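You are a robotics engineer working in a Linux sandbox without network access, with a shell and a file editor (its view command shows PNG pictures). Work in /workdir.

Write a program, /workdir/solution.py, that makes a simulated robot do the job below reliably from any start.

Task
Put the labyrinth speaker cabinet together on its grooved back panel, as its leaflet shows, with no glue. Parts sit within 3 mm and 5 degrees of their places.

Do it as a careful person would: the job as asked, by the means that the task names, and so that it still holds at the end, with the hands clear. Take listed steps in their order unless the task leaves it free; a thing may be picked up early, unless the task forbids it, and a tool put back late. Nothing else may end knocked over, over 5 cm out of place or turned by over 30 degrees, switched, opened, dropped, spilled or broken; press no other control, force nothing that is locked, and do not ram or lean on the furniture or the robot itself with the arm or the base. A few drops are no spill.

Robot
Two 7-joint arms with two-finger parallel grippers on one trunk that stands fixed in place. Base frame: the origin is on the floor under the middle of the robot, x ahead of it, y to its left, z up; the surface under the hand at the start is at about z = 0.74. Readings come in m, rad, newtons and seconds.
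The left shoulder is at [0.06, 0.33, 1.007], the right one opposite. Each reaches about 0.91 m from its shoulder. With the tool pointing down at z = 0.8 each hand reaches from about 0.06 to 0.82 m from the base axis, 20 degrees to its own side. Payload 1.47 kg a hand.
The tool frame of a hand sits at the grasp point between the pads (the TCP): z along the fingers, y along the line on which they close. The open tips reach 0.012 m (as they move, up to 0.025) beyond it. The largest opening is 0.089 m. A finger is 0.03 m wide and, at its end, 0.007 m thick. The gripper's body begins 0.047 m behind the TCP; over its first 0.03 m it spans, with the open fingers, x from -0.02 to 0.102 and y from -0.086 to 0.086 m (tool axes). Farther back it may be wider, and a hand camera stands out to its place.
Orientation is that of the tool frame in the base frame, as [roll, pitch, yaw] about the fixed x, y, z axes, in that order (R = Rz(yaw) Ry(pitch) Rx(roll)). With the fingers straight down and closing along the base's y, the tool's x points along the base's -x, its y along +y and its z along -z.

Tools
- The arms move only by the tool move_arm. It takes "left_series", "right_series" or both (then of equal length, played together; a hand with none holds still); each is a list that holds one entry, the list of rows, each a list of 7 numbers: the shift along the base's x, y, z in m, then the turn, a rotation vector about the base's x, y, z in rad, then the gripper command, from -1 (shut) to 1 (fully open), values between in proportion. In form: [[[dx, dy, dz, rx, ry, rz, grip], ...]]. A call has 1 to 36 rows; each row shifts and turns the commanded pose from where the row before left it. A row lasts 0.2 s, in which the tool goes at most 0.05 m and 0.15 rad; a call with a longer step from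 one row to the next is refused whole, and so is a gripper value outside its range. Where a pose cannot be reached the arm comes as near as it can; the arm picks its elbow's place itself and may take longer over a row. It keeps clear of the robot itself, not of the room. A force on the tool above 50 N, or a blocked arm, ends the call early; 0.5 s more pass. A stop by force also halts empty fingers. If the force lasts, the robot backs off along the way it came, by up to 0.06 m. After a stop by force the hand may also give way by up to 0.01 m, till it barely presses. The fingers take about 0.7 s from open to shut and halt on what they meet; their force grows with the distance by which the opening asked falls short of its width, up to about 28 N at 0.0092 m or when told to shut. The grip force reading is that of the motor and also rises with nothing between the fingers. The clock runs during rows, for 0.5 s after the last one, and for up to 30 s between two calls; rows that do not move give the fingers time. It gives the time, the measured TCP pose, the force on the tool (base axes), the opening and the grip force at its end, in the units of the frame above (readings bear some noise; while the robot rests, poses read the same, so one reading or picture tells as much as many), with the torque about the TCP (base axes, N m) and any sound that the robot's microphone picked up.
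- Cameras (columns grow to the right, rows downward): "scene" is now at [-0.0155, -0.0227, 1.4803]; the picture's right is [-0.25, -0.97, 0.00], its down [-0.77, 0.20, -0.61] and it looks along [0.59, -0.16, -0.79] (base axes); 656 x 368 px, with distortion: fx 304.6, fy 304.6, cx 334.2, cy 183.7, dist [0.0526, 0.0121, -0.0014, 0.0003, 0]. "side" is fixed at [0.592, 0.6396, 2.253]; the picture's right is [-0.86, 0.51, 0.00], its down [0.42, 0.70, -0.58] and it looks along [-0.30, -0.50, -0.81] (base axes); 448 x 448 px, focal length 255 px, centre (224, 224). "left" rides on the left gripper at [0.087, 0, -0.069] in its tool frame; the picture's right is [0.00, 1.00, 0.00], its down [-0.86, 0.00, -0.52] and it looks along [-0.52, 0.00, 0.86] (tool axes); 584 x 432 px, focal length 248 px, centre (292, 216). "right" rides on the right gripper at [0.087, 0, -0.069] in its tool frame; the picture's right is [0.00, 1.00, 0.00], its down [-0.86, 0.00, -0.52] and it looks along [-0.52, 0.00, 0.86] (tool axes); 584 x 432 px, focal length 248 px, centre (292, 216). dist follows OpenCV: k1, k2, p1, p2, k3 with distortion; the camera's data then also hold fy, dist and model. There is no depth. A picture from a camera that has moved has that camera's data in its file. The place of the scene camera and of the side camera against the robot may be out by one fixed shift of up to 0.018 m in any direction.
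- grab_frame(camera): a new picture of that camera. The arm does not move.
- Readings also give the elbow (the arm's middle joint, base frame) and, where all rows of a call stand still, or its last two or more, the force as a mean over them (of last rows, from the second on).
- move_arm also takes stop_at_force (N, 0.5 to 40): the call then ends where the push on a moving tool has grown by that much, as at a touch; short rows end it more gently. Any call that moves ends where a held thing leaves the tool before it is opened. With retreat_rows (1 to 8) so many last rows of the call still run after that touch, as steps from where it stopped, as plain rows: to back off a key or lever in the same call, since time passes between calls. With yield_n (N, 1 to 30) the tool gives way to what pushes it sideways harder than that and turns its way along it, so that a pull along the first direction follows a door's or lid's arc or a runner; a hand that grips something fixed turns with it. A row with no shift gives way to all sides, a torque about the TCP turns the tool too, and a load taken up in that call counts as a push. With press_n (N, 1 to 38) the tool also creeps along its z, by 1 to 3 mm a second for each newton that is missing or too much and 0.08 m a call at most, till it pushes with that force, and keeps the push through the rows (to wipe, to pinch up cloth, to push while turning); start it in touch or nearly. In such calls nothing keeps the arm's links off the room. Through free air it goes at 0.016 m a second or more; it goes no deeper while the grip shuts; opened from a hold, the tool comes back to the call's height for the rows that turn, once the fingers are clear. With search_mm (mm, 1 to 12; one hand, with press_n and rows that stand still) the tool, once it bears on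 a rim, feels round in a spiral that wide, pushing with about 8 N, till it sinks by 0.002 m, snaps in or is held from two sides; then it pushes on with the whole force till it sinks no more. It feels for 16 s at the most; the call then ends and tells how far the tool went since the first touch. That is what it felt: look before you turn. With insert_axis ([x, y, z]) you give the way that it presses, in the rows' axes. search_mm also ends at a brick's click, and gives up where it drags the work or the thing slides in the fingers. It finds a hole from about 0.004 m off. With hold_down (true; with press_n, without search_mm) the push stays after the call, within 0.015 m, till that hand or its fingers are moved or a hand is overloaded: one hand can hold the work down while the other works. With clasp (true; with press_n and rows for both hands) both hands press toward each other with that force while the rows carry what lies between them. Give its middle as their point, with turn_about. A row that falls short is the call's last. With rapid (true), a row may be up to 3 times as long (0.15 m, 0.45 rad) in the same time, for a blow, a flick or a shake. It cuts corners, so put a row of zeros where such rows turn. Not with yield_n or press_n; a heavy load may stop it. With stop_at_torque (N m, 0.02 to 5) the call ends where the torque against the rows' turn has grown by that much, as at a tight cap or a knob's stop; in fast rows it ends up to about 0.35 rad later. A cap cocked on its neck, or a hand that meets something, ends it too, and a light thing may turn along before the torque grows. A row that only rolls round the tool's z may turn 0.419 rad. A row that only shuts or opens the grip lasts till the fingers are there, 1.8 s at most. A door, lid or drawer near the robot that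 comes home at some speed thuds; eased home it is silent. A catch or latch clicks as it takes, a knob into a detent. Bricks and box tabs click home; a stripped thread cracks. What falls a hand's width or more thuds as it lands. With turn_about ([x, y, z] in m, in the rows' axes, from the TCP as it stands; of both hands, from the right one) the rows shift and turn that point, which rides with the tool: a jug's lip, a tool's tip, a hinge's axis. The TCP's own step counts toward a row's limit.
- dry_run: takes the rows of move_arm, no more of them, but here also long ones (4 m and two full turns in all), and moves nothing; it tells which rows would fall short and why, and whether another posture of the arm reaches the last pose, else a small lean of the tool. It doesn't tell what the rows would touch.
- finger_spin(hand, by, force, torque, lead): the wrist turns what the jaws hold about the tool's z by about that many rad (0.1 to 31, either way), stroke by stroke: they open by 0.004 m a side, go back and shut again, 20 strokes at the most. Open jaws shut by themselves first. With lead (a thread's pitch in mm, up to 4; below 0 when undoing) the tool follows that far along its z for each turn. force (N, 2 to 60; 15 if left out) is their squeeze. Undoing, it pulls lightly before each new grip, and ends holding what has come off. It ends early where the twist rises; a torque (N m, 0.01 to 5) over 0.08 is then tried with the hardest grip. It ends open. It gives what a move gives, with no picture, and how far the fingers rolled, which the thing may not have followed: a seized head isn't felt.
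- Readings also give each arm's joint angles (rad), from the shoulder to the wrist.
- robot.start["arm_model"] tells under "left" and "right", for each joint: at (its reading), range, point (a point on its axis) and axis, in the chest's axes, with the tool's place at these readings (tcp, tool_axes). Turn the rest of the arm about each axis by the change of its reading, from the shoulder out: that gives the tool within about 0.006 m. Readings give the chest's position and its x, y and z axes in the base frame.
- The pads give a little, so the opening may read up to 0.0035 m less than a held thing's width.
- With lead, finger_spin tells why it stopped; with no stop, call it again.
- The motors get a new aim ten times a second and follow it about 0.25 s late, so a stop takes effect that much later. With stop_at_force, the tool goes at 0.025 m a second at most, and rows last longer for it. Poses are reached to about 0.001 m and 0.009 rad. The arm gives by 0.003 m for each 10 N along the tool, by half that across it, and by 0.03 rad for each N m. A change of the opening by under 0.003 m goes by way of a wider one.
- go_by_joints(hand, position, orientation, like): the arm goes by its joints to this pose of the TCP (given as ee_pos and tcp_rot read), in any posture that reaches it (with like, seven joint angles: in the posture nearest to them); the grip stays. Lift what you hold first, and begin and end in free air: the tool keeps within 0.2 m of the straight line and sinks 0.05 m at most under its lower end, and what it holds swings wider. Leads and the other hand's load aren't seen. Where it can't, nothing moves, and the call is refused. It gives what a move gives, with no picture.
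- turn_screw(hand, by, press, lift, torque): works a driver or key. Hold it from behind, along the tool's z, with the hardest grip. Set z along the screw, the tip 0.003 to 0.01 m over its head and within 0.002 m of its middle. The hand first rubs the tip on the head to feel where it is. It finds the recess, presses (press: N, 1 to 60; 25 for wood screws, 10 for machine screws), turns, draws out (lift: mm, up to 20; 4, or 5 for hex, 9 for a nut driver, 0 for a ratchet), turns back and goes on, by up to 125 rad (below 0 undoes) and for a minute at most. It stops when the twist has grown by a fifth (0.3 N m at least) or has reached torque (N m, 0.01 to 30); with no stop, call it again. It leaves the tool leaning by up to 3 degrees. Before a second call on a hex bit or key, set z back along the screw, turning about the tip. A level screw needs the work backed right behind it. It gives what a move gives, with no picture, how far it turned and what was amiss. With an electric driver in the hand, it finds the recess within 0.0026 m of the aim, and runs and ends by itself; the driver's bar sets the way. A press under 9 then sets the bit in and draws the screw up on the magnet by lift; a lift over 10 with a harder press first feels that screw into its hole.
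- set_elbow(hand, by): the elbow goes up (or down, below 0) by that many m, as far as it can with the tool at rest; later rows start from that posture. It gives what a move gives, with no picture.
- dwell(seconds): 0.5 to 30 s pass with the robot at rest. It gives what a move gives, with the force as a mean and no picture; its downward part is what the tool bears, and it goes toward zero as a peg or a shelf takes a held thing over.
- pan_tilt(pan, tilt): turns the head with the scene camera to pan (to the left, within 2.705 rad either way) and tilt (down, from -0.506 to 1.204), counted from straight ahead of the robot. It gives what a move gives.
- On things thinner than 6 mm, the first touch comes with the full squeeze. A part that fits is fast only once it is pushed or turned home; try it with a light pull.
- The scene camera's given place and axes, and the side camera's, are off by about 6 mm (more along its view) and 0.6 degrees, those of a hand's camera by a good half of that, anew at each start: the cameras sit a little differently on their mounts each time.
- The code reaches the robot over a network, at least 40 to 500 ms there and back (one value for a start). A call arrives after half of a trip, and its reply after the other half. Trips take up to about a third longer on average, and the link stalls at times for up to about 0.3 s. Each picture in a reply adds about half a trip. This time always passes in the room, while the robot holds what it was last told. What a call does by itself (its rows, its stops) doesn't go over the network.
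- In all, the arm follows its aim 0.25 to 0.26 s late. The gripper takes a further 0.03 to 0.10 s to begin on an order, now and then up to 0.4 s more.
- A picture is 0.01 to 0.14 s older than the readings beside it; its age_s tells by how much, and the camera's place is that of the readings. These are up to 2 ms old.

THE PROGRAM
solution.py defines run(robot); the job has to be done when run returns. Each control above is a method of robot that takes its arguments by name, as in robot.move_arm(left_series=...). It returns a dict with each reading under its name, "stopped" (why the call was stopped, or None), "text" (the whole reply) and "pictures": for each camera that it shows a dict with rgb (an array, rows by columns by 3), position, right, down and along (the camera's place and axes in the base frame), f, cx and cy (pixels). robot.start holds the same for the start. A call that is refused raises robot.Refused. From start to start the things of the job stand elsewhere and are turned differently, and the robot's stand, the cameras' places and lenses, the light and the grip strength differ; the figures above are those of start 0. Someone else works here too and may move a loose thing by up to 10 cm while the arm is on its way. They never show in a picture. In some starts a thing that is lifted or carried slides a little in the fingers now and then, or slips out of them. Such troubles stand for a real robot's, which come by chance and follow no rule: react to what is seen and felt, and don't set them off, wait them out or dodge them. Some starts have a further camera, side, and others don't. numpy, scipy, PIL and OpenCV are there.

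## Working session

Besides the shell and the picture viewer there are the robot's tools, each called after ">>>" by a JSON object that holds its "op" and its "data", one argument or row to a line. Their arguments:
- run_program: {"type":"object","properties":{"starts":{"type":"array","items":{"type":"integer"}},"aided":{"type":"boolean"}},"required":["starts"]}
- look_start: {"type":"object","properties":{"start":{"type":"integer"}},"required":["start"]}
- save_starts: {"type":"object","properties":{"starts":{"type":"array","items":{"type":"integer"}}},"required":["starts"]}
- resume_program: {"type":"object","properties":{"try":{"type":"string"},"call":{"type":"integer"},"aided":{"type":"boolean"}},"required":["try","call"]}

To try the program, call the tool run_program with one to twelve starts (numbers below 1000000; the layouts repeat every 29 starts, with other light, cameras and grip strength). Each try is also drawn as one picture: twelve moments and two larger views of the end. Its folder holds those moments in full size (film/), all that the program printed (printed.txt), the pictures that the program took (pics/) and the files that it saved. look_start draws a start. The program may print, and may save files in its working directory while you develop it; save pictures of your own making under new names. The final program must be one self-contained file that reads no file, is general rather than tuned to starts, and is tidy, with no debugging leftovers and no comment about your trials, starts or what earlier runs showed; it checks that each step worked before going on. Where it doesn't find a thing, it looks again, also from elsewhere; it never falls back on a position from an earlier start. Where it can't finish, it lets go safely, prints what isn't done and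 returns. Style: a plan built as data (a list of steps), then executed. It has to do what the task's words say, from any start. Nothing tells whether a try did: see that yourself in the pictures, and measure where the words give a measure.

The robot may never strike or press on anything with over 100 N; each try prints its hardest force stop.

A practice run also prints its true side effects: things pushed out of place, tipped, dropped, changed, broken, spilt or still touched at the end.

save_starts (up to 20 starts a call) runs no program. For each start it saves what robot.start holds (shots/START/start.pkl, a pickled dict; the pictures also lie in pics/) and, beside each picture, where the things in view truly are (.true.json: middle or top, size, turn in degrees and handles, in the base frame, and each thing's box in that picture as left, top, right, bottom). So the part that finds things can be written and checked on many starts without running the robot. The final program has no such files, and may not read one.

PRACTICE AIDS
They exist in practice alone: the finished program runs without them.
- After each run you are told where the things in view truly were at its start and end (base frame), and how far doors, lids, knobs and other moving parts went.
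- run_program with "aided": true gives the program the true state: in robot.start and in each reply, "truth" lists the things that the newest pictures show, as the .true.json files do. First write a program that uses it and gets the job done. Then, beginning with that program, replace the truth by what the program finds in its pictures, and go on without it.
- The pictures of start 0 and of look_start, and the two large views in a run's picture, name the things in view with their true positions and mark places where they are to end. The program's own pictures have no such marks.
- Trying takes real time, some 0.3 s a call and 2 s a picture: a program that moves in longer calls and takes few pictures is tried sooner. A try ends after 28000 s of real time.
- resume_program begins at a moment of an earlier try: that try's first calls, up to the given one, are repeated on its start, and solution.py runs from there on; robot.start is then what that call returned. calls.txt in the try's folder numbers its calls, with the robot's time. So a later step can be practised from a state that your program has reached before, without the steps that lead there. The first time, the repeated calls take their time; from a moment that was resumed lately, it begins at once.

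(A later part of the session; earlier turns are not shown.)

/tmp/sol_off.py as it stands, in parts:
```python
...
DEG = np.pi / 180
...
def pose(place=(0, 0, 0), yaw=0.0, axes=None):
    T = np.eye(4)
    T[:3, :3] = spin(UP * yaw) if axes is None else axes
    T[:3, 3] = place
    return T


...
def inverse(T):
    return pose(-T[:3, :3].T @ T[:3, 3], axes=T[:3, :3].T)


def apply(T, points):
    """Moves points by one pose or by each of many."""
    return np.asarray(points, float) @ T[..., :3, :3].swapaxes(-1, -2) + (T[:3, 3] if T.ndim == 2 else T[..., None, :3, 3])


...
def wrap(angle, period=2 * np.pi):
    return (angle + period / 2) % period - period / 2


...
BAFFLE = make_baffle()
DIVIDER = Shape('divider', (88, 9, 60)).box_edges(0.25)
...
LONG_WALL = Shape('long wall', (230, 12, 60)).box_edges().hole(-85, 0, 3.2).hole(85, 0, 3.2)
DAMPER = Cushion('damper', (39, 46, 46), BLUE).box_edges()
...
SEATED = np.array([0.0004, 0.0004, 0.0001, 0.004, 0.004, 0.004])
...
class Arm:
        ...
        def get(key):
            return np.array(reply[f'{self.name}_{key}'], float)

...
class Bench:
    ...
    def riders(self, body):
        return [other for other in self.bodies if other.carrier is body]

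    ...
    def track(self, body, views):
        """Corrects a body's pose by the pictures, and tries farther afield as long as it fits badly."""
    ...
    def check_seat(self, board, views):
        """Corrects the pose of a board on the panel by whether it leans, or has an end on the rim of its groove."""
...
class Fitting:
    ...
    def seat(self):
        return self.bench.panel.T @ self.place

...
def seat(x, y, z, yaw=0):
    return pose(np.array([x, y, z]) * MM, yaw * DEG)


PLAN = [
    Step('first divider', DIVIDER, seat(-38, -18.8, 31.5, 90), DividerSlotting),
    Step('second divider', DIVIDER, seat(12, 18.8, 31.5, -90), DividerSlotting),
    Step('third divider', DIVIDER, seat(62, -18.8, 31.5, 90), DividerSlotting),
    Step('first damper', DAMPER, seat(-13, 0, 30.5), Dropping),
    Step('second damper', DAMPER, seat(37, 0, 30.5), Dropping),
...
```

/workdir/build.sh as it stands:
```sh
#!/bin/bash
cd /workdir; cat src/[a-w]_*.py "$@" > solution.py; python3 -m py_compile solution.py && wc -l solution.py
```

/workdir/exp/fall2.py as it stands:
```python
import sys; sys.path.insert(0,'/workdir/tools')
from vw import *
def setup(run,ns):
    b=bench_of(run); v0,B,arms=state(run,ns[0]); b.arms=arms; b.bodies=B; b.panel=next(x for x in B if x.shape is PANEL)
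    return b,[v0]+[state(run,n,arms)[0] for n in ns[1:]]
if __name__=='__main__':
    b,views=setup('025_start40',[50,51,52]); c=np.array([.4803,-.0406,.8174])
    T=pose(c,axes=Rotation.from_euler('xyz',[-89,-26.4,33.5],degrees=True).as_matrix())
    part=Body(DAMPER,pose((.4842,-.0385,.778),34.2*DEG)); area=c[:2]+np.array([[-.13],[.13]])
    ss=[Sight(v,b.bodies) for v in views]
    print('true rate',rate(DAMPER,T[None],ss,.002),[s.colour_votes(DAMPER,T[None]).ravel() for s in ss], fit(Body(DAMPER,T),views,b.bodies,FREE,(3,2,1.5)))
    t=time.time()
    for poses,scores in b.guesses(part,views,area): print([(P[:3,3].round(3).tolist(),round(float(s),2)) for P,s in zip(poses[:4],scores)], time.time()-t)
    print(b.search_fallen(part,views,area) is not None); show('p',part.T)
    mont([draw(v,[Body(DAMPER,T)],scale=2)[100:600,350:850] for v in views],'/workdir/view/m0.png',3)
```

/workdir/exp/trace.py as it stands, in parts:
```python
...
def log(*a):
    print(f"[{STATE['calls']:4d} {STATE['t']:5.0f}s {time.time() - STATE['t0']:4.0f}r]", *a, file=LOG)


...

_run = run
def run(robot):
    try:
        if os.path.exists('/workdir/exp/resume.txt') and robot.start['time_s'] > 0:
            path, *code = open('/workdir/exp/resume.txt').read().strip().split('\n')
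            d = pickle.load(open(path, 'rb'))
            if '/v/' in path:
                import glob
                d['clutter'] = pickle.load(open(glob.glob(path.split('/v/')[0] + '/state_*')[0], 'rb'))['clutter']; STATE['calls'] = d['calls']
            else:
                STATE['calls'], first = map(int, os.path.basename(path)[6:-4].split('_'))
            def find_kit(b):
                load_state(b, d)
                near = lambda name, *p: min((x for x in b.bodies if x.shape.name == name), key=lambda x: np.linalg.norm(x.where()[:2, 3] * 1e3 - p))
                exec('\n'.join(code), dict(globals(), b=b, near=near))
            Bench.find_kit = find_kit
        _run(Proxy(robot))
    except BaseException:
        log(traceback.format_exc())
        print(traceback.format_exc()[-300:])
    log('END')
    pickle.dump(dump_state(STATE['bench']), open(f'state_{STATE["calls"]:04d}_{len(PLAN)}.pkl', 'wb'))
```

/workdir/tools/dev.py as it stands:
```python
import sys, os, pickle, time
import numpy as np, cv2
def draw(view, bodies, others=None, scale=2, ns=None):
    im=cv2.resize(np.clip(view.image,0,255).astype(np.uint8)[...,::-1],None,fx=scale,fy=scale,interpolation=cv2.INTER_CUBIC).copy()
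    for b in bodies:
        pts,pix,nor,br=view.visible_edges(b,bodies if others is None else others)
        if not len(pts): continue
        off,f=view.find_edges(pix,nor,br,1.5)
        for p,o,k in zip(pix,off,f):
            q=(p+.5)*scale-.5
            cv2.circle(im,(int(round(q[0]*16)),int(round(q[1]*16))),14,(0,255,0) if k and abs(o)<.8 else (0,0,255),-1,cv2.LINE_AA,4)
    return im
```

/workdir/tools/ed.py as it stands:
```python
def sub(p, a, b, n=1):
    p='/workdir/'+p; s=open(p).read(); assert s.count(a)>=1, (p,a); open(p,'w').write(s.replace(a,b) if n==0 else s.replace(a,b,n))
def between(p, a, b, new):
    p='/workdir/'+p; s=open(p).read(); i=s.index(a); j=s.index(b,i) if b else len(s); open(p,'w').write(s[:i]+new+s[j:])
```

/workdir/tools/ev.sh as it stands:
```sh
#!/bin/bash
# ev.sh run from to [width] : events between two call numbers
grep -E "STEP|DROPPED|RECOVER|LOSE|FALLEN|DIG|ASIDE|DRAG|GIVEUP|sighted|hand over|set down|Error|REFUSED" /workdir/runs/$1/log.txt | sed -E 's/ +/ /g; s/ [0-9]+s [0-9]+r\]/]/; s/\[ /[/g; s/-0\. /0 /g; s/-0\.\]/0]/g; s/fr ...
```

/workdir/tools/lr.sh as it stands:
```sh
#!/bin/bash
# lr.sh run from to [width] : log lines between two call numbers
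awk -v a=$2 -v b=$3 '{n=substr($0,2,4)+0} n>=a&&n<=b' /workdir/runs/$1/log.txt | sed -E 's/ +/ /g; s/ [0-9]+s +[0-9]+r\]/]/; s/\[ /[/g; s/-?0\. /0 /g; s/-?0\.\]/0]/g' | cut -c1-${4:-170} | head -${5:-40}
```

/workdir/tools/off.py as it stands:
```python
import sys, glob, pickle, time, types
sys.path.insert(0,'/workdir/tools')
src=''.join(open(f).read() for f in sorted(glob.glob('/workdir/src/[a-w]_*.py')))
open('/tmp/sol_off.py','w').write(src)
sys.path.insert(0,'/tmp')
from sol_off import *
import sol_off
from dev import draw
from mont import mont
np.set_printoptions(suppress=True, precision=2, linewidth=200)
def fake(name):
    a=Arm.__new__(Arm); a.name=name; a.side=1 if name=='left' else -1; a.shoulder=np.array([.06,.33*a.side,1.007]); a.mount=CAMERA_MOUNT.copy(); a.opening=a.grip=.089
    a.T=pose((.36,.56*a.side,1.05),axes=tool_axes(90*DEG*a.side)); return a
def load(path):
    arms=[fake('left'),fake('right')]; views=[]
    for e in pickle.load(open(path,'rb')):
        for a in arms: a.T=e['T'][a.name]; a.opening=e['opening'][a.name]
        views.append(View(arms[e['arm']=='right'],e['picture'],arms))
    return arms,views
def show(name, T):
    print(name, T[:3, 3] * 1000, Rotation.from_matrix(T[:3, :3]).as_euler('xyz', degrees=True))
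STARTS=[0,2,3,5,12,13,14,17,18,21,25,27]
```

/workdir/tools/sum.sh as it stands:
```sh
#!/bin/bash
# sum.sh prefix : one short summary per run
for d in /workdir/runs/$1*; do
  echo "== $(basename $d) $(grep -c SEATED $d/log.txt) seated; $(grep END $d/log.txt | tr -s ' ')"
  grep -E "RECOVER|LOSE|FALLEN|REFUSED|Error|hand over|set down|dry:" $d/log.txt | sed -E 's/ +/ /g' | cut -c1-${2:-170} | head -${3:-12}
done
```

```bash
cd /workdir && cat > exp/t4.py <<'E'
import sys,re; sys.path.insert(0,'/workdir/exp')
from fall2 import *
run=sys.argv[1]; last=None
for n in range(int(sys.argv[2]),int(sys.argv[3])):
    b,views=setup(run,(n,)); b.track(b.panel,views); out=[]
    for x in b.riders(b.panel):
        if x.shape is DIVIDER:
            x.play=SEATED; b.check_seat(x,views); r=b.track(x,views); out.append(f'{x.T[2,1]/DEG:.0f}:{r.support:.2f}/{r.count}')
    print(n,pickle.load(open(f'/workdir/runs/{run}/v/{n:03d}.pkl','rb'))['calls'],*out,end=' | ')
E
python3 exp/t4.py 021_start33 20 75; echo; tools/ev.sh 021_start33 | head; grep STEP runs/021_start33/log.txt | cut -c1-50
```

```text
20 86 -0:0.92/108 | 21 92 -0:0.00/0 | 22 102 -0:0.98/101 | 23 106 -0:0.99/89 | 24 115 -0:0.99/90 0:0.76/104 | 25 118 -0:0.00/0 0:0.00/0 | 26 127 -0:0.99/90 0:0.63/91 | 27 131 -0:0.98/121 0:0.84/87 | 28 143 -0:0.90/102 0:0.70/86 0:0.96/100 | 29 146 -0:0.88/25 0:0.69/87 -0:0.89/79 | 30 156 -0:0.95/108 0:0.04/28 0:0.00/0 | 31 159 -0:0.96/108 0:0.18/28 0:0.00/0 | 32 169 -0:0.99/108 0:0.58/67 0:1.00/67 | 33 174 -0:1.00/21 -0:0.00/6 0:0.00/0 | 34 184 -0:0.96/108 -0:0.85/93 0:0.97/33 | 35 187 0:0.94/108 -0:0.87/93 0:0.96/27 | 36 197 -8:0.98/110 -0:0.87/93 0:0.93/68 | 37 200 -0:0.00/0 0:0.00/0 0:0.00/0 | 38 208 -8:0.84/101 -0:0.73/90 -0:1.00/31 | 39 212 -0:0.63/141 -0:0.60/47 0:0.00/0 | 40 221 -8:0.97/108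 0:0.72/90 -0:1.00/84 | 41 226 -0:0.00/0 0:0.00/0 0:0.00/0 | 42 234 -8:1.00/77 0:0.98/118 0:0.97/90 | 43 238 -0:0.49/45 0:0.97/116 0:0.99/118 | 44 250 -8:1.00/72 0:0.98/126 0:1.00/90 | 45 253 -0:0.00/0 0:0.00/0 0:0.00/0 | 46 262 0:0.36/77 -0:0.94/126 0:0.98/45 | 47 266 -8:0.97/117 -0:0.97/120 0:0.96/45 | 48 283 0:0.42/90 -0:0.95/117 0:0.80/51 | 49 286 -0:0.00/0 0:0.00/0 0:0.00/0 | 50 294 -8:0.95/126 0:0.92/52 -0:0.88/77 | 51 298 -8:0.96/126 0:0.88/49 -0:0.88/58 | 52 308 -8:0.96/126 0:0.98/51 -0:0.87/63 | 53 323 -8:0.96/114 -0:1.00/48 0:0.79/61 | 54 328 -0:0.00/0 0:0.00/0 0:0.00/0 | 55 337 -8:1.00/66 -0:0.91/64 0:0.00/0 | 56 341 -8:0.99/68 -0:0.83/47 0:0.00/0 | 57 361 -0:0.00/0 0:0.00/0 0:0.00/0 | 58 370 -0:0.68/41 -0:0.89/90 -0:0.88/86 | 59 374 -0:0.44/39 -0:0.87/90 -0:0.87/69 | 60 391 -0:0.00/0 0:0.00/0 0:0.00/0 | 61 399 -0:0.51/41 0:1.00/39 0:0.76/99 | 62 403 -0:0.54/13 0:1.00/38 0:0.89/107 | 63 421 -0:0.00/0 0:0.00/0 0:0.00/0 | 64 430 -8:0.93/126 -0:0.81/74 0:0.00/0 | 65 434 -8:0.91/126 -0:0.92/73 0:0.00/0 | 66 454 0:0.56/108 0:0.92/96 0:0.81/85 | 67 457 -8:0.94/81 -0:0.86/71 0:0.93/80 | 68 460 0:0.85/72 0:0.84/98 -0:0.86/78 | 69 463 0:0.00/0 0:0.00/0 -0:0.00/0 | 70 472 0:0.00/0 0:0.00/0 -0:0.00/0 | 71 476 0:0.00/0 0:0.00/0 -0:0.00/0 | 72 486 0:0.00/0 0:0.00/0 -0:0.00/0 | 73 501 0:0.00/0 0:0.00/0 -0:0.00/0 | 74 504 0:0.00/0 0:0.00/0 -0:0.00/0 | 
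[  57    85s  169r] STEP first divider
[  86   160s  217r] STEP second divider
[ 115   210s  260r] STEP third divider
[ 143   254s  295r] STEP first damper
[ 169   287s  325r] STEP second damper
[ 197   328s  360r] STEP first short wall
[ 221   366s  398r] STEP second short wall
[ 250   409s  445r] STEP first long wall
[ 283   456s  507r] STEP second long wall
[ 323   513s  574r] STEP first dowel
[ 358   569s  624r] STEP second dowel
[ 388   615s  679r] STEP third dowel
[ 418   660s  741r] STEP fourth dowel
[ 451   708s  799r] STEP baffle
```

```bash
cd /workdir && tools/lr.sh 021_start33 156 197 190 40 | grep -v "fit back"; python3 tools/vw.py 021_start33 32 34 35 36
```

```text
[156] hold damper v[30] moved [-0.5 0 0 ] [0 0.1 0 ] sup 1.00
[159] hold damper v[31] moved [-0.1 0 0 ] [0 -0.1 0 ] sup 0.98
[165] move_arm left {'stop_at_force': 4} [0.1 -0.5 -0.2] [-0.4 0 -0.1] F [0.5 -0.2 0.7] op 46.2 ['stopped in row 16 (left hand): the force on the tool changed by as muc'] 
[165] leave [0.1 -0.5 -0.2] [-0.4 0 -0.1] q [0.8 0.8 0.2 1.5 -0.2 0.9 -0.2]
[169] fit damper v[32] r5 sup 0.79/33 moved [-0.4 -0.5 -0.1] [0 -0.1 -0.2] 
[169] SEATED [-0.4 -0.5 -0.1] [0 -0.1 -0.2]
[169] STEP second damper
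[169] pick damper right at [712.9 -162.6 763. ] [0 0 8.3] grasp [0 0 14.6] [180 0 180] spare 0.051 wrist 0.21
[174] fit damper v[33] r5 sup 0.97/74 moved [-0.3 0.4 0 ] [0 0 0.1] -> [712.7 -162.2 763. ] [0 0 -171.6]
[180] holds 46.2 F [0.1 -0.1 0.2] q [0.1 0.9 0.2 1.2 -0.2 1. 0.2]
[181] move enter 0 value 0.1
[184] hold damper v[34] moved [-0.7 -0.1 0 ] [0 -0.4 0 ] sup 0.98
[187] hold damper v[35] moved [-0.1 0 0 ] [0 -0.3 0 ] sup 0.98
[193] move_arm right {'stop_at_force': 4} [-0.7 -0.1 -0.4] [0 -0.1 0.2] F [0.1 0.1 1. ] op 46.2 ['stopped in row 16 (right hand): the force on the tool changed by as mu'] 
[193] leave [-0.7 -0.1 -0.4] [0 -0.1 0.2] q [0.4 0.2 0.1 2.4 -0.1 0.6 1.8]
[197] fit damper v[36] r5 sup 0.61/33 moved [-0.3 -0.1 -0.1] [0 0 0.4] 
[197] SEATED [-0.3 -0.1 -0.1] [0 0 0.4]
[197] STEP first short wall
[197] pick short wall right at [520.3 197.7 778. ] [0 0 -86.3] grasp [3. 0 28.8] [180 -15. 180] spare 0.069 wrist -0.75
```

View /workdir/view/m0.png

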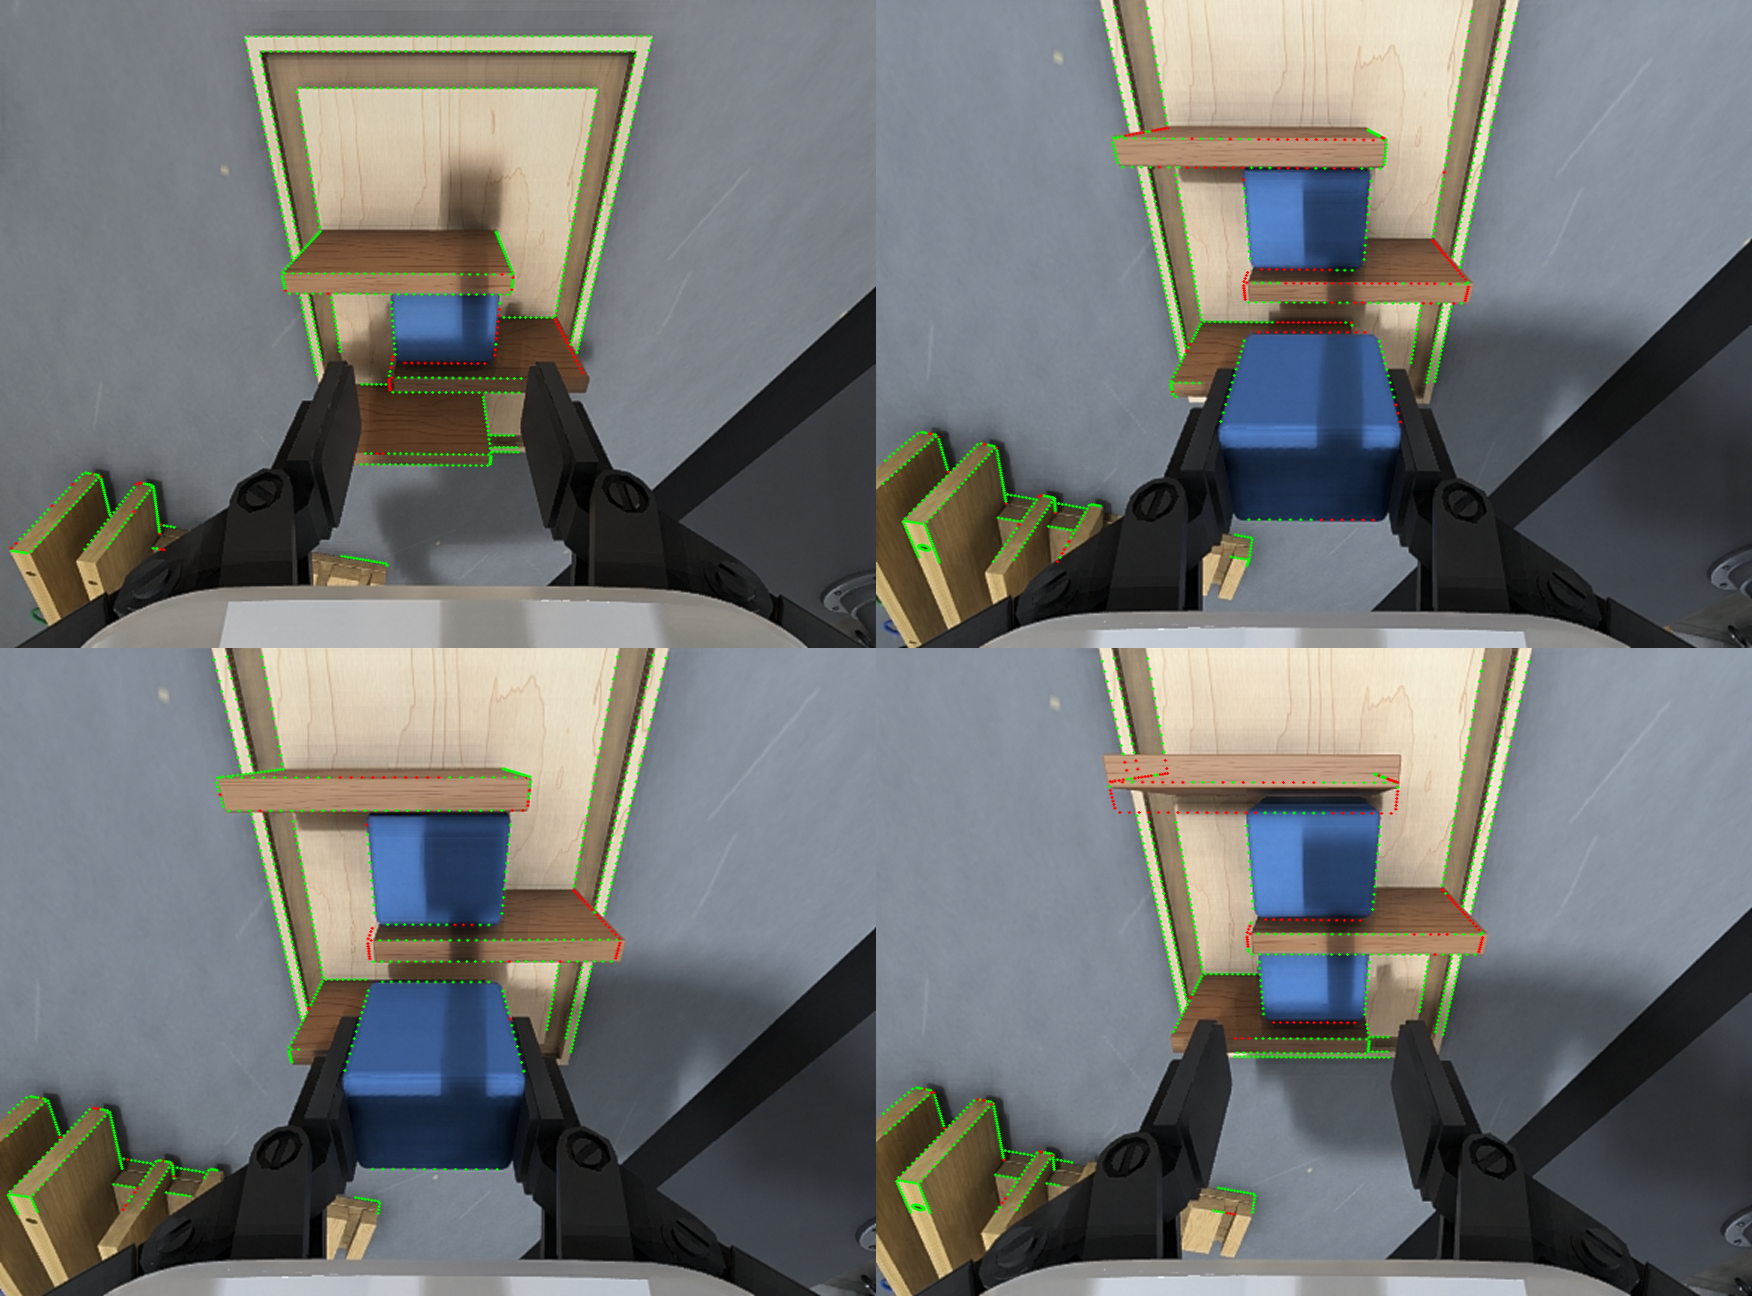

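```bash
cd /workdir && ls runs/021_start33/state_0451* && printf '/workdir/runs/021_start33/state_0451_13.pkl\n' > exp/resume.txt
```

```text
runs/021_start33/state_0451_13.pkl
```

>>> {"op": "resume_program", "data": {
  "try": "021_start33",
  "call": 451,
  "aided": true
}}

```text
start 33: the program ran to its end; ended at 830 s after 73 calls; force stops 0; side effects: none; picture: runs/034_start33/film.png
truly, at the start (base frame, m): grooved back panel middle [0.443, -0.161, 0.747], turned 111.0 degrees; long wall middle [0.64, 0.205, 0.778], turned -86.0 degrees; long wall middle [0.6, 0.203, 0.778], turned -86.0 degrees; short wall middle [0.56, 0.2, 0.778], turned -86.0 degrees; short wall middle [0.52, 0.198, 0.778], turned -86.0 degrees; walnut divider middle [0.48, 0.195, 0.778], turned -86.0 degrees; walnut divider middle [0.44, 0.193, 0.778], turned -86.0 degrees; walnut divider middle [0.4, 0.19, 0.778], turned -86.0 degrees; foam damper middle [0.47, 0.053, 0.763], turned 18.0 degrees; foam damper middle [0.712, -0.162, 0.763], turned 8.0 degrees; short dowel middle [0.718, -0.299, 0.764], turned -83.0 degrees; short dowel middle [0.722, -0.335, 0.764], turned -83.0 degrees; short dowel middle [0.726, -0.371, 0.764], turned -83.0 degrees; short dowel middle [0.73, -0.406, 0.764], turned -83.0 degrees; bamboo baffle middle [0.53, -0.427, 0.774], turned -66.0 degrees; panel rest middle [0.528, -0.422, 0.754], turned -66.0 degrees
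truly, at the end (base frame, m): grooved back panel middle [0.443, -0.159, 0.747], turned 111.0 degrees; long wall middle [0.379, -0.184, 0.779], turned -69.0 degrees; long wall middle [0.507, -0.134, 0.779], turned 111.0 degrees; short wall middle [0.404, -0.057, 0.779], turned -159.0 degrees; short wall middle [0.483, -0.26, 0.779], turned -159.0 degrees; walnut divider middle [0.438, -0.094, 0.779], turned -159.0 degrees; walnut divider middle [0.421, -0.154, 0.779], turned 21.0 degrees; walnut divider middle [0.474, -0.188, 0.779], turned -159.0 degrees; foam damper middle [0.448, -0.171, 0.778], turned -69.0 degrees; foam damper middle [0.43, -0.125, 0.778], turned -69.0 degrees; short dowel middle [0.538, -0.213, 0.808], turned 108.0 degrees; short dowel middle [0.477, -0.055, 0.808], turned -67.0 degrees; short dowel middle [0.348, -0.105, 0.808], turned -67.0 degrees; short dowel middle [0.409, -0.263, 0.808], turned -67.0 degrees; bamboo baffle middle [0.443, -0.159, 0.815], turned 111.0 degrees; black banana plug middle [0.53, 0.595, 0.746], turned -90.0 degrees
baffle: the cabinet is not as it was left
The cabinet is assembled.
```

```bash
cd /workdir; ls runs/021_start33/pics | tail -5; ls runs/021_start33/film | tail -3; ls runs/034_start33; tail -3 runs/034_start33/calls.txt; tools/ev.sh 034_start33 | head -20; grep POSTURE runs/034_start33/log.txt | cut -c1-200
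```

```text
546_right.png
549_right.json
549_right.png
552_right.json
552_right.png
09_539s.png
10_666s.png
11_797s.png
calls.txt
film
film.png
log.txt
pics
printed.txt
solution.py
state_0451_13.pkl
state_0460_0.pkl
state_0475_13.pkl
state_0524_14.pkl
v
522 823.8 s grab_frame
523 825.6 s dry_run
524 829.9 s move_arm
[451] STEP baffle
[460] Trouble the cabinet is not as it was left
[ 460   720s  507r]   POSTURE divider v[1, 2, 3] [-38.2 -18.5  31.5] [-0.1  0.  90. ] -> [-41.5 -17.9  31.3] [-8.   0.  90.1]
```

```bash
cd /workdir && rm exp/resume.txt && python3 - <<'E'
import sys; sys.path.insert(0,'tools')
from ed import sub, between
sub('exp/trace.py',"""    log('END')
""","""    log('END')
    if 'truth' in robot.start:
        try: log('JUDGE', judge(robot.grab_frame(camera='scene')['truth']))
        except Exception as e: log('JUDGE failed', repr(e))
""")
sub('exp/trace.py',"_run = run\n","""def judge(ts):
    ts = ts.get('things', []) if isinstance(ts, dict) else ts
    p = next(t for t in ts if 'back panel' in t['name']); P = pose(np.r_[p['centre'][:2], .7475], p['yaw'] * DEG); out = []; worst = 0
    for s in PLAN:
        c = [t for t in ts if s.shape.name in t['name'] and 'block' not in t['name']]
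        if not c: out.append(s.name + ' unseen'); continue
        t = min(c, key=lambda t: np.linalg.norm(t['centre'] - (P @ s.seat)[:3, 3]))
        e = (apply(inverse(P), t['centre']) - s.seat[:3, 3]) * 1e3; tilt = abs(wrap(t['tilt'], 90 if s.shape is DAMPER else 180 if s.shape not in (LONG_WALL, BAFFLE) else 360))
        worst = max(worst, np.linalg.norm(e))
        if np.linalg.norm(e) > 2.8 or tilt > 4: out.append(f'{s.name} {e} tilt {tilt}')
    return out or 'OK', round(worst, 1)


_run = run
""")
E
sed -i 's/RECOVER|LOSE/JUDGE|POSTURE|RECOVER|LOSE/' tools/sum.sh; ./build.sh exp/trace.py
```

```text
2438 solution.py
```

>>> {"op": "run_program", "data": {
  "starts": [54,55,56,57,79,58,70,75],
  "aided": true
}}

```text
start 54: the program ran to its end; ended at 850 s after 537 calls; force stops 0; side effects: none; picture: runs/035_start54/film.png
truly, at the start (base frame, m): grooved back panel middle [0.435, 0.094, 0.747], turned 6.0 degrees; long wall middle [0.732, 0.336, 0.778], turned -68.0 degrees; long wall middle [0.694, 0.321, 0.778], turned -68.0 degrees; short wall middle [0.657, 0.306, 0.778], turned -68.0 degrees; short wall middle [0.62, 0.292, 0.778], turned -68.0 degrees; walnut divider middle [0.583, 0.277, 0.778], turned -68.0 degrees; walnut divider middle [0.546, 0.262, 0.778], turned -68.0 degrees; walnut divider middle [0.508, 0.247, 0.778], turned -68.0 degrees; foam damper middle [0.861, 0.233, 0.763], turned -112.0 degrees; foam damper middle [0.723, -0.358, 0.763], turned 162.0 degrees; short dowel middle [0.71, -0.095, 0.764], turned -80.0 degrees; short dowel middle [0.716, -0.13, 0.764], turned -80.0 degrees; short dowel middle [0.722, -0.166, 0.764], turned -80.0 degrees; short dowel middle [0.728, -0.201, 0.764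], turned -80.0 degrees; bamboo baffle middle [0.531, -0.308, 0.774], turned -116.0 degrees; blue terminal pack middle [0.48, -0.655, 0.75], turned -3.0 degrees
truly, at the end (base frame, m): grooved back panel middle [0.44, 0.094, 0.747], turned 6.0 degrees; long wall middle [0.434, 0.162, 0.779], turned 5.0 degrees; long wall middle [0.447, 0.025, 0.779], turned -174.0 degrees; short wall middle [0.549, 0.104, 0.779], turned 95.0 degrees; short wall middle [0.332, 0.083, 0.779], turned -84.0 degrees; walnut divider middle [0.404, 0.072, 0.779], turned -84.0 degrees; foam damper middle [0.429, 0.092, 0.778], turned -174.0 degrees; short dowel middle [0.519, 0.17, 0.808], turned -131.0 degrees; bamboo baffle middle [0.441, 0.093, 0.815], turned 5.0 degrees; blue banana plug middle [0.53, 0.615, 0.746], turned -90.0 degrees; blue banana plug middle [0.53, 0.575, 0.746], turned -90.0 degrees; blue terminal pack middle [0.48, -0.655, 0.75], turned -3.0 degrees; black banana plug middle [0.53, 0.655, 0.746], turned -90.0 degrees; green banana plug middle [0.53, 0.535, 0.746], turned -90.0 degrees; black banana plug middle [0.53, 0.695, 0.746], turned -90.0 degrees; green banana plug middle [0.53, 0.495, 0.746], turned -90.0 degrees
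truly, parts that move: kit box inner wall turns from 90 (shut) to 0 (open) degrees: 0 at the start, 0 to 0 on the way, 0 at the end
The cabinet is assembled.

start 55: the program ran to its end; ended at 933 s after 560 calls; force stops 0; side effects: none; picture: runs/035_start55/film.png
truly, at the start (base frame, m): grooved back panel middle [0.47, -0.123, 0.747], turned 50.0 degrees; long wall middle [0.619, 0.139, 0.778], turned -119.0 degrees; long wall middle [0.584, 0.159, 0.778], turned -119.0 degrees; short wall middle [0.549, 0.178, 0.778], turned -119.0 degrees; short wall middle [0.515, 0.198, 0.778], turned -119.0 degrees; walnut divider middle [0.48, 0.217, 0.778], turned -119.0 degrees; walnut divider middle [0.445, 0.237, 0.778], turned -119.0 degrees; walnut divider middle [0.41, 0.257, 0.778], turned -119.0 degrees; foam damper middle [0.653, -0.016, 0.763], turned 168.0 degrees; foam damper middle [0.728, -0.138, 0.763], turned -125.0 degrees; short dowel middle [0.697, -0.231, 0.764], turned -77.0 degrees; short dowel middle [0.706, -0.266, 0.764], turned -77.0 degrees; short dowel middle [0.714, -0.301, 0.764], turned -77.0 degrees; short dowel middle [0.722, -0.336, 0.764], turned -77.0 degrees; bamboo baffle middle [0.474, -0.399, 0.774], turned -88.0 degrees; panel rack middle [0.515, 0.198, 0.75], turned -119.0 degrees
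truly, at the end (base frame, m): grooved back panel middle [0.474, -0.121, 0.747], turned 50.0 degrees; long wall middle [0.421, -0.077, 0.779], turned 50.0 degrees; long wall middle [0.527, -0.165, 0.779], turned -130.0 degrees; short wall middle [0.544, -0.038, 0.779], turned 140.0 degrees; short wall middle [0.404, -0.206, 0.779], turned 140.0 degrees; walnut divider middle [0.527, -0.085, 0.779], turned 140.0 degrees; walnut divider middle [0.467, -0.1, 0.779], turned 140.0 degrees; walnut divider middle [0.464, -0.162, 0.779], turned 140.0 degrees; foam damper middle [0.465, -0.13, 0.778], turned -130.0 degrees; foam damper middle [0.498, -0.092, 0.778], turned -130.0 degrees; bamboo baffle middle [0.475, -0.121, 0.815], turned 50.0 degrees; black banana plug middle [0.53, 0.595, 0.746], turned -90.0 degrees; black banana plug middle [0.53, 0.555, 0.746], turned -90.0 degrees; blue banana plug middle [0.53, 0.515, 0.746], turned -90.0 degrees; blue banana plug middle [0.53, 0.475, 0.746], turned -90.0 degrees; blue terminal pack middle [0.48, -0.755, 0.75], turned -3.0 degrees
second long wall: the long wall has left the fingers
The cabinet is assembled.

start 56: the program ran to its end; ended at 1084 s after 608 calls; force stops 0; side effects: none; picture: runs/035_start56/film.png
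truly, at the start (base frame, m): grooved back panel middle [0.535, -0.13, 0.747], turned -15.0 degrees; long wall middle [0.642, 0.294, 0.778], turned -67.0 degrees; long wall middle [0.606, 0.278, 0.778], turned -67.0 degrees; short wall middle [0.569, 0.262, 0.778], turned -67.0 degrees; short wall middle [0.532, 0.246, 0.778], turned -67.0 degrees; walnut divider middle [0.495, 0.23, 0.778], turned -67.0 degrees; walnut divider middle [0.459, 0.215, 0.778], turned -67.0 degrees; walnut divider middle [0.422, 0.199, 0.778], turned -67.0 degrees; foam damper middle [0.895, 0.173, 0.763], turned -135.0 degrees; foam damper middle [0.452, 0.092, 0.763], turned -111.0 degrees; short dowel middle [0.732, -0.139, 0.764], turned -94.0 degrees; short dowel middle [0.729, -0.175, 0.764], turned -94.0 degrees; short dowel middle [0.727, -0.211, 0.764], turned -94.0 degrees; short dowel middle [0.724, -0.247, 0.764], turned -94.0 degrees; bamboo baffle middle [0.539, -0.333, 0.774], turned -113.0 degrees; panel rack middle [0.532, 0.246, 0.75], turned -67.0 degrees
truly, at the end (base frame, m): grooved back panel middle [0.533, -0.13, 0.747], turned -15.0 degrees; long wall middle [0.55, -0.063, 0.779], turned 165.0 degrees; long wall middle [0.515, -0.197, 0.779], turned -15.0 degrees; short wall middle [0.638, -0.158, 0.779], turned -105.0 degrees; short wall middle [0.427, -0.103, 0.779], turned -105.0 degrees; walnut divider middle [0.491, -0.138, 0.779], turned -105.0 degrees; bamboo baffle middle [0.532, -0.13, 0.815], turned -15.0 degrees; black banana plug middle [0.53, 0.605, 0.746], turned -90.0 degrees; blue banana plug middle [0.53, 0.565, 0.746], turned -90.0 degrees; black banana plug middle [0.53, 0.645, 0.746], turned -90.0 degrees; blue banana plug middle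 [0.53, 0.525, 0.746], turned -90.0 degrees; blue terminal pack middle [0.48, -0.705, 0.75], turned -3.0 degrees; green banana plug middle [0.53, 0.485, 0.746], turned -90.0 degrees; green banana plug middle [0.53, 0.445, 0.746], turned -90.0 degrees; black lead middle [0.654, 0.625, 0.742]; yellow capacitor middle [0.36, -0.705, 0.75], turned -6.0 degrees
second damper: the damper does not come between the fingers
second long wall: the long wall has left the fingers
The cabinet is assembled.

start 57: the program ran to its end; ended at 994 s after 522 calls; force stops 0; side effects: none; picture: runs/035_start57/film.png
truly, at the start (base frame, m): grooved back panel middle [0.507, -0.101, 0.747], turned 26.0 degrees; long wall middle [0.78, 0.248, 0.778], turned -89.0 degrees; long wall middle [0.74, 0.247, 0.778], turned -89.0 degrees; short wall middle [0.7, 0.246, 0.778], turned -89.0 degrees; short wall middle [0.66, 0.245, 0.778], turned -89.0 degrees; walnut divider middle [0.62, 0.244, 0.778], turned -89.0 degrees; walnut divider middle [0.58, 0.243, 0.778], turned -89.0 degrees; walnut divider middle [0.54, 0.242, 0.778], turned -89.0 degrees; foam damper middle [0.696, -0.012, 0.763], turned 172.0 degrees; foam damper middle [0.601, 0.151, 0.763], turned -79.0 degrees; short dowel middle [0.713, -0.195, 0.764], turned -91.0 degrees; short dowel middle [0.712, -0.231, 0.764], turned -91.0 degrees; short dowel middle [0.712, -0.267, 0.764], turned -91.0 degrees; short dowel middle [0.711, -0.303, 0.764], turned -91.0 degrees; bamboo baffle middle [0.532, -0.387, 0.774], turned -109.0 degrees; panel rack middle [0.66, 0.245, 0.75], turned -89.0 degrees
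truly, at the end (base frame, m): grooved back panel middle [0.51, -0.102, 0.747], turned 26.0 degrees; long wall middle [0.48, -0.039, 0.779], turned -154.0 degrees; long wall middle [0.54, -0.164, 0.779], turned 25.0 degrees; short wall middle [0.609, -0.055, 0.779], turned 116.0 degrees; short wall middle [0.412, -0.148, 0.779], turned 115.0 degrees; walnut divider middle [0.574, -0.092, 0.779], turned 115.0 degrees; walnut divider middle [0.513, -0.08, 0.779], turned 116.0 degrees; walnut divider middle [0.484, -0.135, 0.779], turned 116.0 degrees; foam damper middle [0.545, -0.086, 0.778], turned -155.0 degrees; foam damper middle [0.499, -0.107, 0.778], turned 26.0 degrees; bamboo baffle middle [0.51, -0.101, 0.815], turned 26.0 degrees; black banana plug middle [0.53, 0.605, 0.746], turned -90.0 degrees; blue banana plug middle [0.53, 0.565, 0.746], turned -90.0 degrees; black banana plug middle [0.53, 0.645, 0.746], turned -90.0 degrees; blue banana plug middle [0.53, 0.525, 0.746], turned -90.0 degrees; blue terminal pack middle [0.48, -0.705, 0.75], turned -3.0 degrees
The cabinet is assembled.

start 79: the program ran to its end; ended at 534 s after 267 calls; force stops 0; side effects: none; picture: runs/035_start79/film.png
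truly, at the start (base frame, m): grooved back panel middle [0.456, 0.026, 0.747], turned 107.0 degrees; long wall middle [0.743, 0.225, 0.778], turned -93.0 degrees; long wall middle [0.703, 0.227, 0.778], turned -93.0 degrees; short wall middle [0.663, 0.228, 0.778], turned -93.0 degrees; short wall middle [0.623, 0.23, 0.778], turned -93.0 degrees; walnut divider middle [0.583, 0.232, 0.778], turned -93.0 degrees; walnut divider middle [0.543, 0.234, 0.778], turned -93.0 degrees; walnut divider middle [0.504, 0.236, 0.778], turned -93.0 degrees; foam damper middle [0.649, -0.151, 0.763], turned -171.0 degrees; foam damper middle [0.898, -0.256, 0.763], turned 6.0 degrees; short dowel middle [0.722, -0.21, 0.764], turned -89.0 degrees; short dowel middle [0.723, -0.246, 0.764], turned -89.0 degrees; short dowel middle [0.723, -0.282, 0.764], turned -89.0 degrees; short dowel middle [0.724, -0.318, 0.764], turned -89.0 degrees; bamboo baffle middle [0.536, -0.356, 0.774], turned -112.0 degrees; panel rest middle [0.538, -0.351, 0.754], turned -112.0 degrees
truly, at the end (base frame, m): grooved back panel middle [0.457, 0.02, 0.747], turned 107.0 degrees; long wall middle [0.743, 0.225, 0.778], turned -93.0 degrees; long wall middle [0.703, 0.227, 0.778], turned -93.0 degrees; short wall middle [0.663, 0.229, 0.778], turned -93.0 degrees; short wall middle [0.623, 0.23, 0.778], turned -93.0 degrees; walnut divider middle [0.458, 0.085, 0.779], turned -163.0 degrees; walnut divider middle [0.436, 0.026, 0.779], turned -163.0 degrees; walnut divider middle [0.488, -0.011, 0.779], turned 17.0 degrees; foam damper middle [0.461, 0.006, 0.778], turned 107.0 degrees; foam damper middle [0.388, 0.24, 0.763], turned 0.0 degrees; bamboo baffle middle [0.536, -0.356, 0.774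], turned -112.0 degrees; panel rack middle [0.623, 0.23, 0.75], turned -93.0 degrees; black banana plug middle [0.53, 0.605, 0.746], turned -90.0 degrees; green banana plug middle [0.53, 0.445, 0.746], turned -90.0 degrees; blue banana plug middle [0.53, 0.565, 0.746], turned -90.0 degrees; black banana plug middle [0.53, 0.645, 0.746], turned -90.0 degrees
second damper: the damper does not come between the fingers
second damper: the damper does not come between the fingers
second damper: the damper does not come between the fingers
second damper: the right arm did not get there: fell short
second damper: the right arm did not get there: fell short
second damper: the right arm did not get there: fell short
second damper: the right arm did not get there: fell short
second damper: the right arm did not get there: fell short
second damper: the right arm did not get there: fell short
Cannot go on: the right arm did not get there: fell short
The right hand is not clear: the right arm did not get there: fell short
Not done: second damper, first short wall, second short wall, first long wall, second long wall, first dowel, second dowel, third dowel, fourth dowel, baffle

start 58: the program ran to its end; ended at 894 s after 551 calls; force stops 0; side effects: none; picture: runs/035_start58/film.png
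truly, at the start (base frame, m): grooved back panel middle [0.498, -0.093, 0.747], turned -26.0 degrees; long wall middle [0.781, 0.288, 0.778], turned -68.0 degrees; long wall middle [0.744, 0.274, 0.778], turned -68.0 degrees; short wall middle [0.706, 0.259, 0.778], turned -68.0 degrees; short wall middle [0.669, 0.244, 0.778], turned -68.0 degrees; walnut divider middle [0.632, 0.229, 0.778], turned -68.0 degrees; walnut divider middle [0.595, 0.215, 0.778], turned -68.0 degrees; walnut divider middle [0.558, 0.2, 0.778], turned -68.0 degrees; foam damper middle [0.735, 0.003, 0.763], turned 159.0 degrees; foam damper middle [0.514, 0.1, 0.763], turned -142.0 degrees; short dowel middle [0.756, -0.167, 0.764], turned -106.0 degrees; short dowel middle [0.746, -0.202, 0.764], turned -106.0 degrees; short dowel middle [0.735, -0.236, 0.764], turned -106.0 degrees; short dowel middle [0.725, -0.271, 0.764], turned -106.0 degrees; bamboo baffle middle [0.589, -0.308, 0.774], turned -84.0 degrees; panel rest middle [0.588, -0.303, 0.754], turned -84.0 degrees
truly, at the end (base frame, m): grooved back panel middle [0.499, -0.093, 0.747], turned -26.0 degrees; long wall middle [0.529, -0.031, 0.779], turned -26.0 degrees; long wall middle [0.468, -0.155, 0.779], turned -26.0 degrees; short wall middle [0.596, -0.141, 0.779], turned -116.0 degrees; short wall middle [0.401, -0.045, 0.779], turned -116.0 degrees; walnut divider middle [0.546, -0.137, 0.779], turned -116.0 degrees; walnut divider middle [0.517, -0.082, 0.779], turned -116.0 degrees; walnut divider middle [0.456, -0.092, 0.779], turned -116.0 degrees; foam damper middle [0.533, -0.109, 0.778], turned 154.0 degrees; foam damper middle [0.487, -0.087, 0.778], turned -26.0 degrees; bamboo baffle middle [0.498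, -0.092, 0.815], turned -26.0 degrees; black banana plug middle [0.53, 0.605, 0.746], turned -90.0 degrees; blue banana plug middle [0.53, 0.565, 0.746], turned -90.0 degrees; black banana plug middle [0.53, 0.645, 0.746], turned -90.0 degrees; blue banana plug middle [0.53, 0.525, 0.746], turned -90.0 degrees; blue terminal pack middle [0.48, -0.705, 0.75], turned -3.0 degrees
truly, parts that move: kit box inner wall turns from 90 (shut) to 0 (open) degrees: 0 at the start, 0 to 0 on the way, 0 at the end
The cabinet is assembled.

start 70: the program ran to its end; ended at 932 s after 571 calls; force stops 0; side effects: none; picture: runs/035_start70/film.png
truly, at the start (base frame, m): grooved back panel middle [0.501, -0.189, 0.747], turned 18.0 degrees; long wall middle [0.772, 0.2, 0.778], turned -82.0 degrees; long wall middle [0.732, 0.194, 0.778], turned -82.0 degrees; short wall middle [0.692, 0.188, 0.778], turned -82.0 degrees; short wall middle [0.653, 0.182, 0.778], turned -82.0 degrees; walnut divider middle [0.613, 0.177, 0.778], turned -82.0 degrees; walnut divider middle [0.574, 0.171, 0.778], turned -82.0 degrees; walnut divider middle [0.534, 0.165, 0.778], turned -82.0 degrees; foam damper middle [0.698, -0.064, 0.763], turned 129.0 degrees; foam damper middle [0.517, 0.008, 0.763], turned 53.0 degrees; bamboo baffle middle [0.604, -0.395, 0.774], turned -98.0 degrees; yellow capacitor middle [0.36, -0.755, 0.75], turned -6.0 degrees; blue terminal pack middle [0.48, -0.755, 0.75], turned -3.0 degrees; black banana plug middle [0.53, 0.595, 0.746], turned -90.0 degrees; black banana plug middle [0.53, 0.555, 0.746], turned -90.0 degrees; black coil middle [0.33, -0.84, 0.75], turned -90.0 degrees
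truly, at the end (base frame, m): grooved back panel middle [0.499, -0.19, 0.747], turned 18.0 degrees; long wall middle [0.478, -0.125, 0.779], turned 18.0 degrees; long wall middle [0.52, -0.256, 0.779], turned 18.0 degrees; short wall middle [0.603, -0.157, 0.779], turned -72.0 degrees; short wall middle [0.395, -0.223, 0.779], turned 108.0 degrees; walnut divider middle [0.564, -0.189, 0.779], turned -72.0 degrees; walnut divider middle [0.505, -0.169, 0.779], turned -72.0 degrees; walnut divider middle [0.469, -0.219, 0.779], turned -72.0 degrees; foam damper middle [0.534, -0.179, 0.778], turned 18.0 degrees; foam damper middle [0.486, -0.193, 0.778], turned 18.0 degrees; bamboo baffle middle [0.5, -0.191, 0.815], turned 18.0 degrees; black banana plug middle [0.53, 0.595, 0.746], turned -90.0 degrees; black banana plug middle [0.53, 0.555, 0.746], turned -90.0 degrees; blue banana plug middle [0.53, 0.515, 0.746], turned -90.0 degrees; blue banana plug middle [0.53, 0.475, 0.746], turned -90.0 degrees; blue terminal pack middle [0.48, -0.755, 0.75], turned -3.0 degrees
The cabinet is assembled.

start 75: the program ran to its end; ended at 1040 s after 532 calls; force stops 0; side effects: none; picture: runs/035_start75/film.png
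truly, at the start (base frame, m): grooved back panel middle [0.597, -0.015, 0.747], turned -180.0 degrees; long wall middle [0.724, 0.248, 0.778], turned -82.0 degrees; long wall middle [0.684, 0.242, 0.778], turned -82.0 degrees; short wall middle [0.645, 0.237, 0.778], turned -82.0 degrees; short wall middle [0.605, 0.231, 0.778], turned -82.0 degrees; walnut divider middle [0.566, 0.225, 0.778], turned -82.0 degrees; walnut divider middle [0.526, 0.22, 0.778], turned -82.0 degrees; walnut divider middle [0.487, 0.214, 0.778], turned -82.0 degrees; foam damper middle [0.837, 0.343, 0.763], turned 70.0 degrees; foam damper middle [0.763, -0.302, 0.763], turned -156.0 degrees; bamboo baffle middle [0.5, -0.317, 0.774], turned -104.0 degrees; black banana plug middle [0.53, 0.655, 0.746], turned -90.0 degrees; black banana plug middle [0.53, 0.695, 0.746], turned -90.0 degrees; blue banana plug middle [0.53, 0.615, 0.746], turned -90.0 degrees; blue banana plug middle [0.53, 0.575, 0.746], turned -90.0 degrees; green banana plug middle [0.53, 0.535, 0.746], turned -90.0 degrees
truly, at the end (base frame, m): grooved back panel middle [0.599, -0.016, 0.747], turned -180.0 degrees; long wall middle [0.599, -0.085, 0.779], turned 0.0 degrees; long wall middle [0.599, 0.054, 0.779], turned -180.0 degrees; short wall middle [0.49, -0.016, 0.779], turned 90.0 degrees; short wall middle [0.708, -0.015, 0.779], turned -90.0 degrees; walnut divider middle [0.537, 0.003, 0.779], turned 90.0 degrees; walnut divider middle [0.587, -0.034, 0.779], turned 90.0 degrees; walnut divider middle [0.637, 0.003, 0.779], turned 90.0 degrees; foam damper middle [0.563, -0.016, 0.778], turned 0.0 degrees; foam damper middle [0.613, -0.015, 0.778], turned 180.0 degrees; bamboo baffle middle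 [0.599, -0.015, 0.815], turned -180.0 degrees; blue banana plug middle [0.53, 0.615, 0.746], turned -90.0 degrees; blue terminal pack middle [0.48, -0.655, 0.75], turned -3.0 degrees; blue banana plug middle [0.53, 0.575, 0.746], turned -90.0 degrees; black banana plug middle [0.53, 0.655, 0.746], turned -90.0 degrees; green banana plug middle [0.53, 0.535, 0.746], turned -90.0 degrees
truly, parts that move: kit box inner wall turns from 90 (shut) to 0 (open) degrees: 0 at the start, 0 to 0 on the way, 0 at the end
The cabinet is assembled.
```

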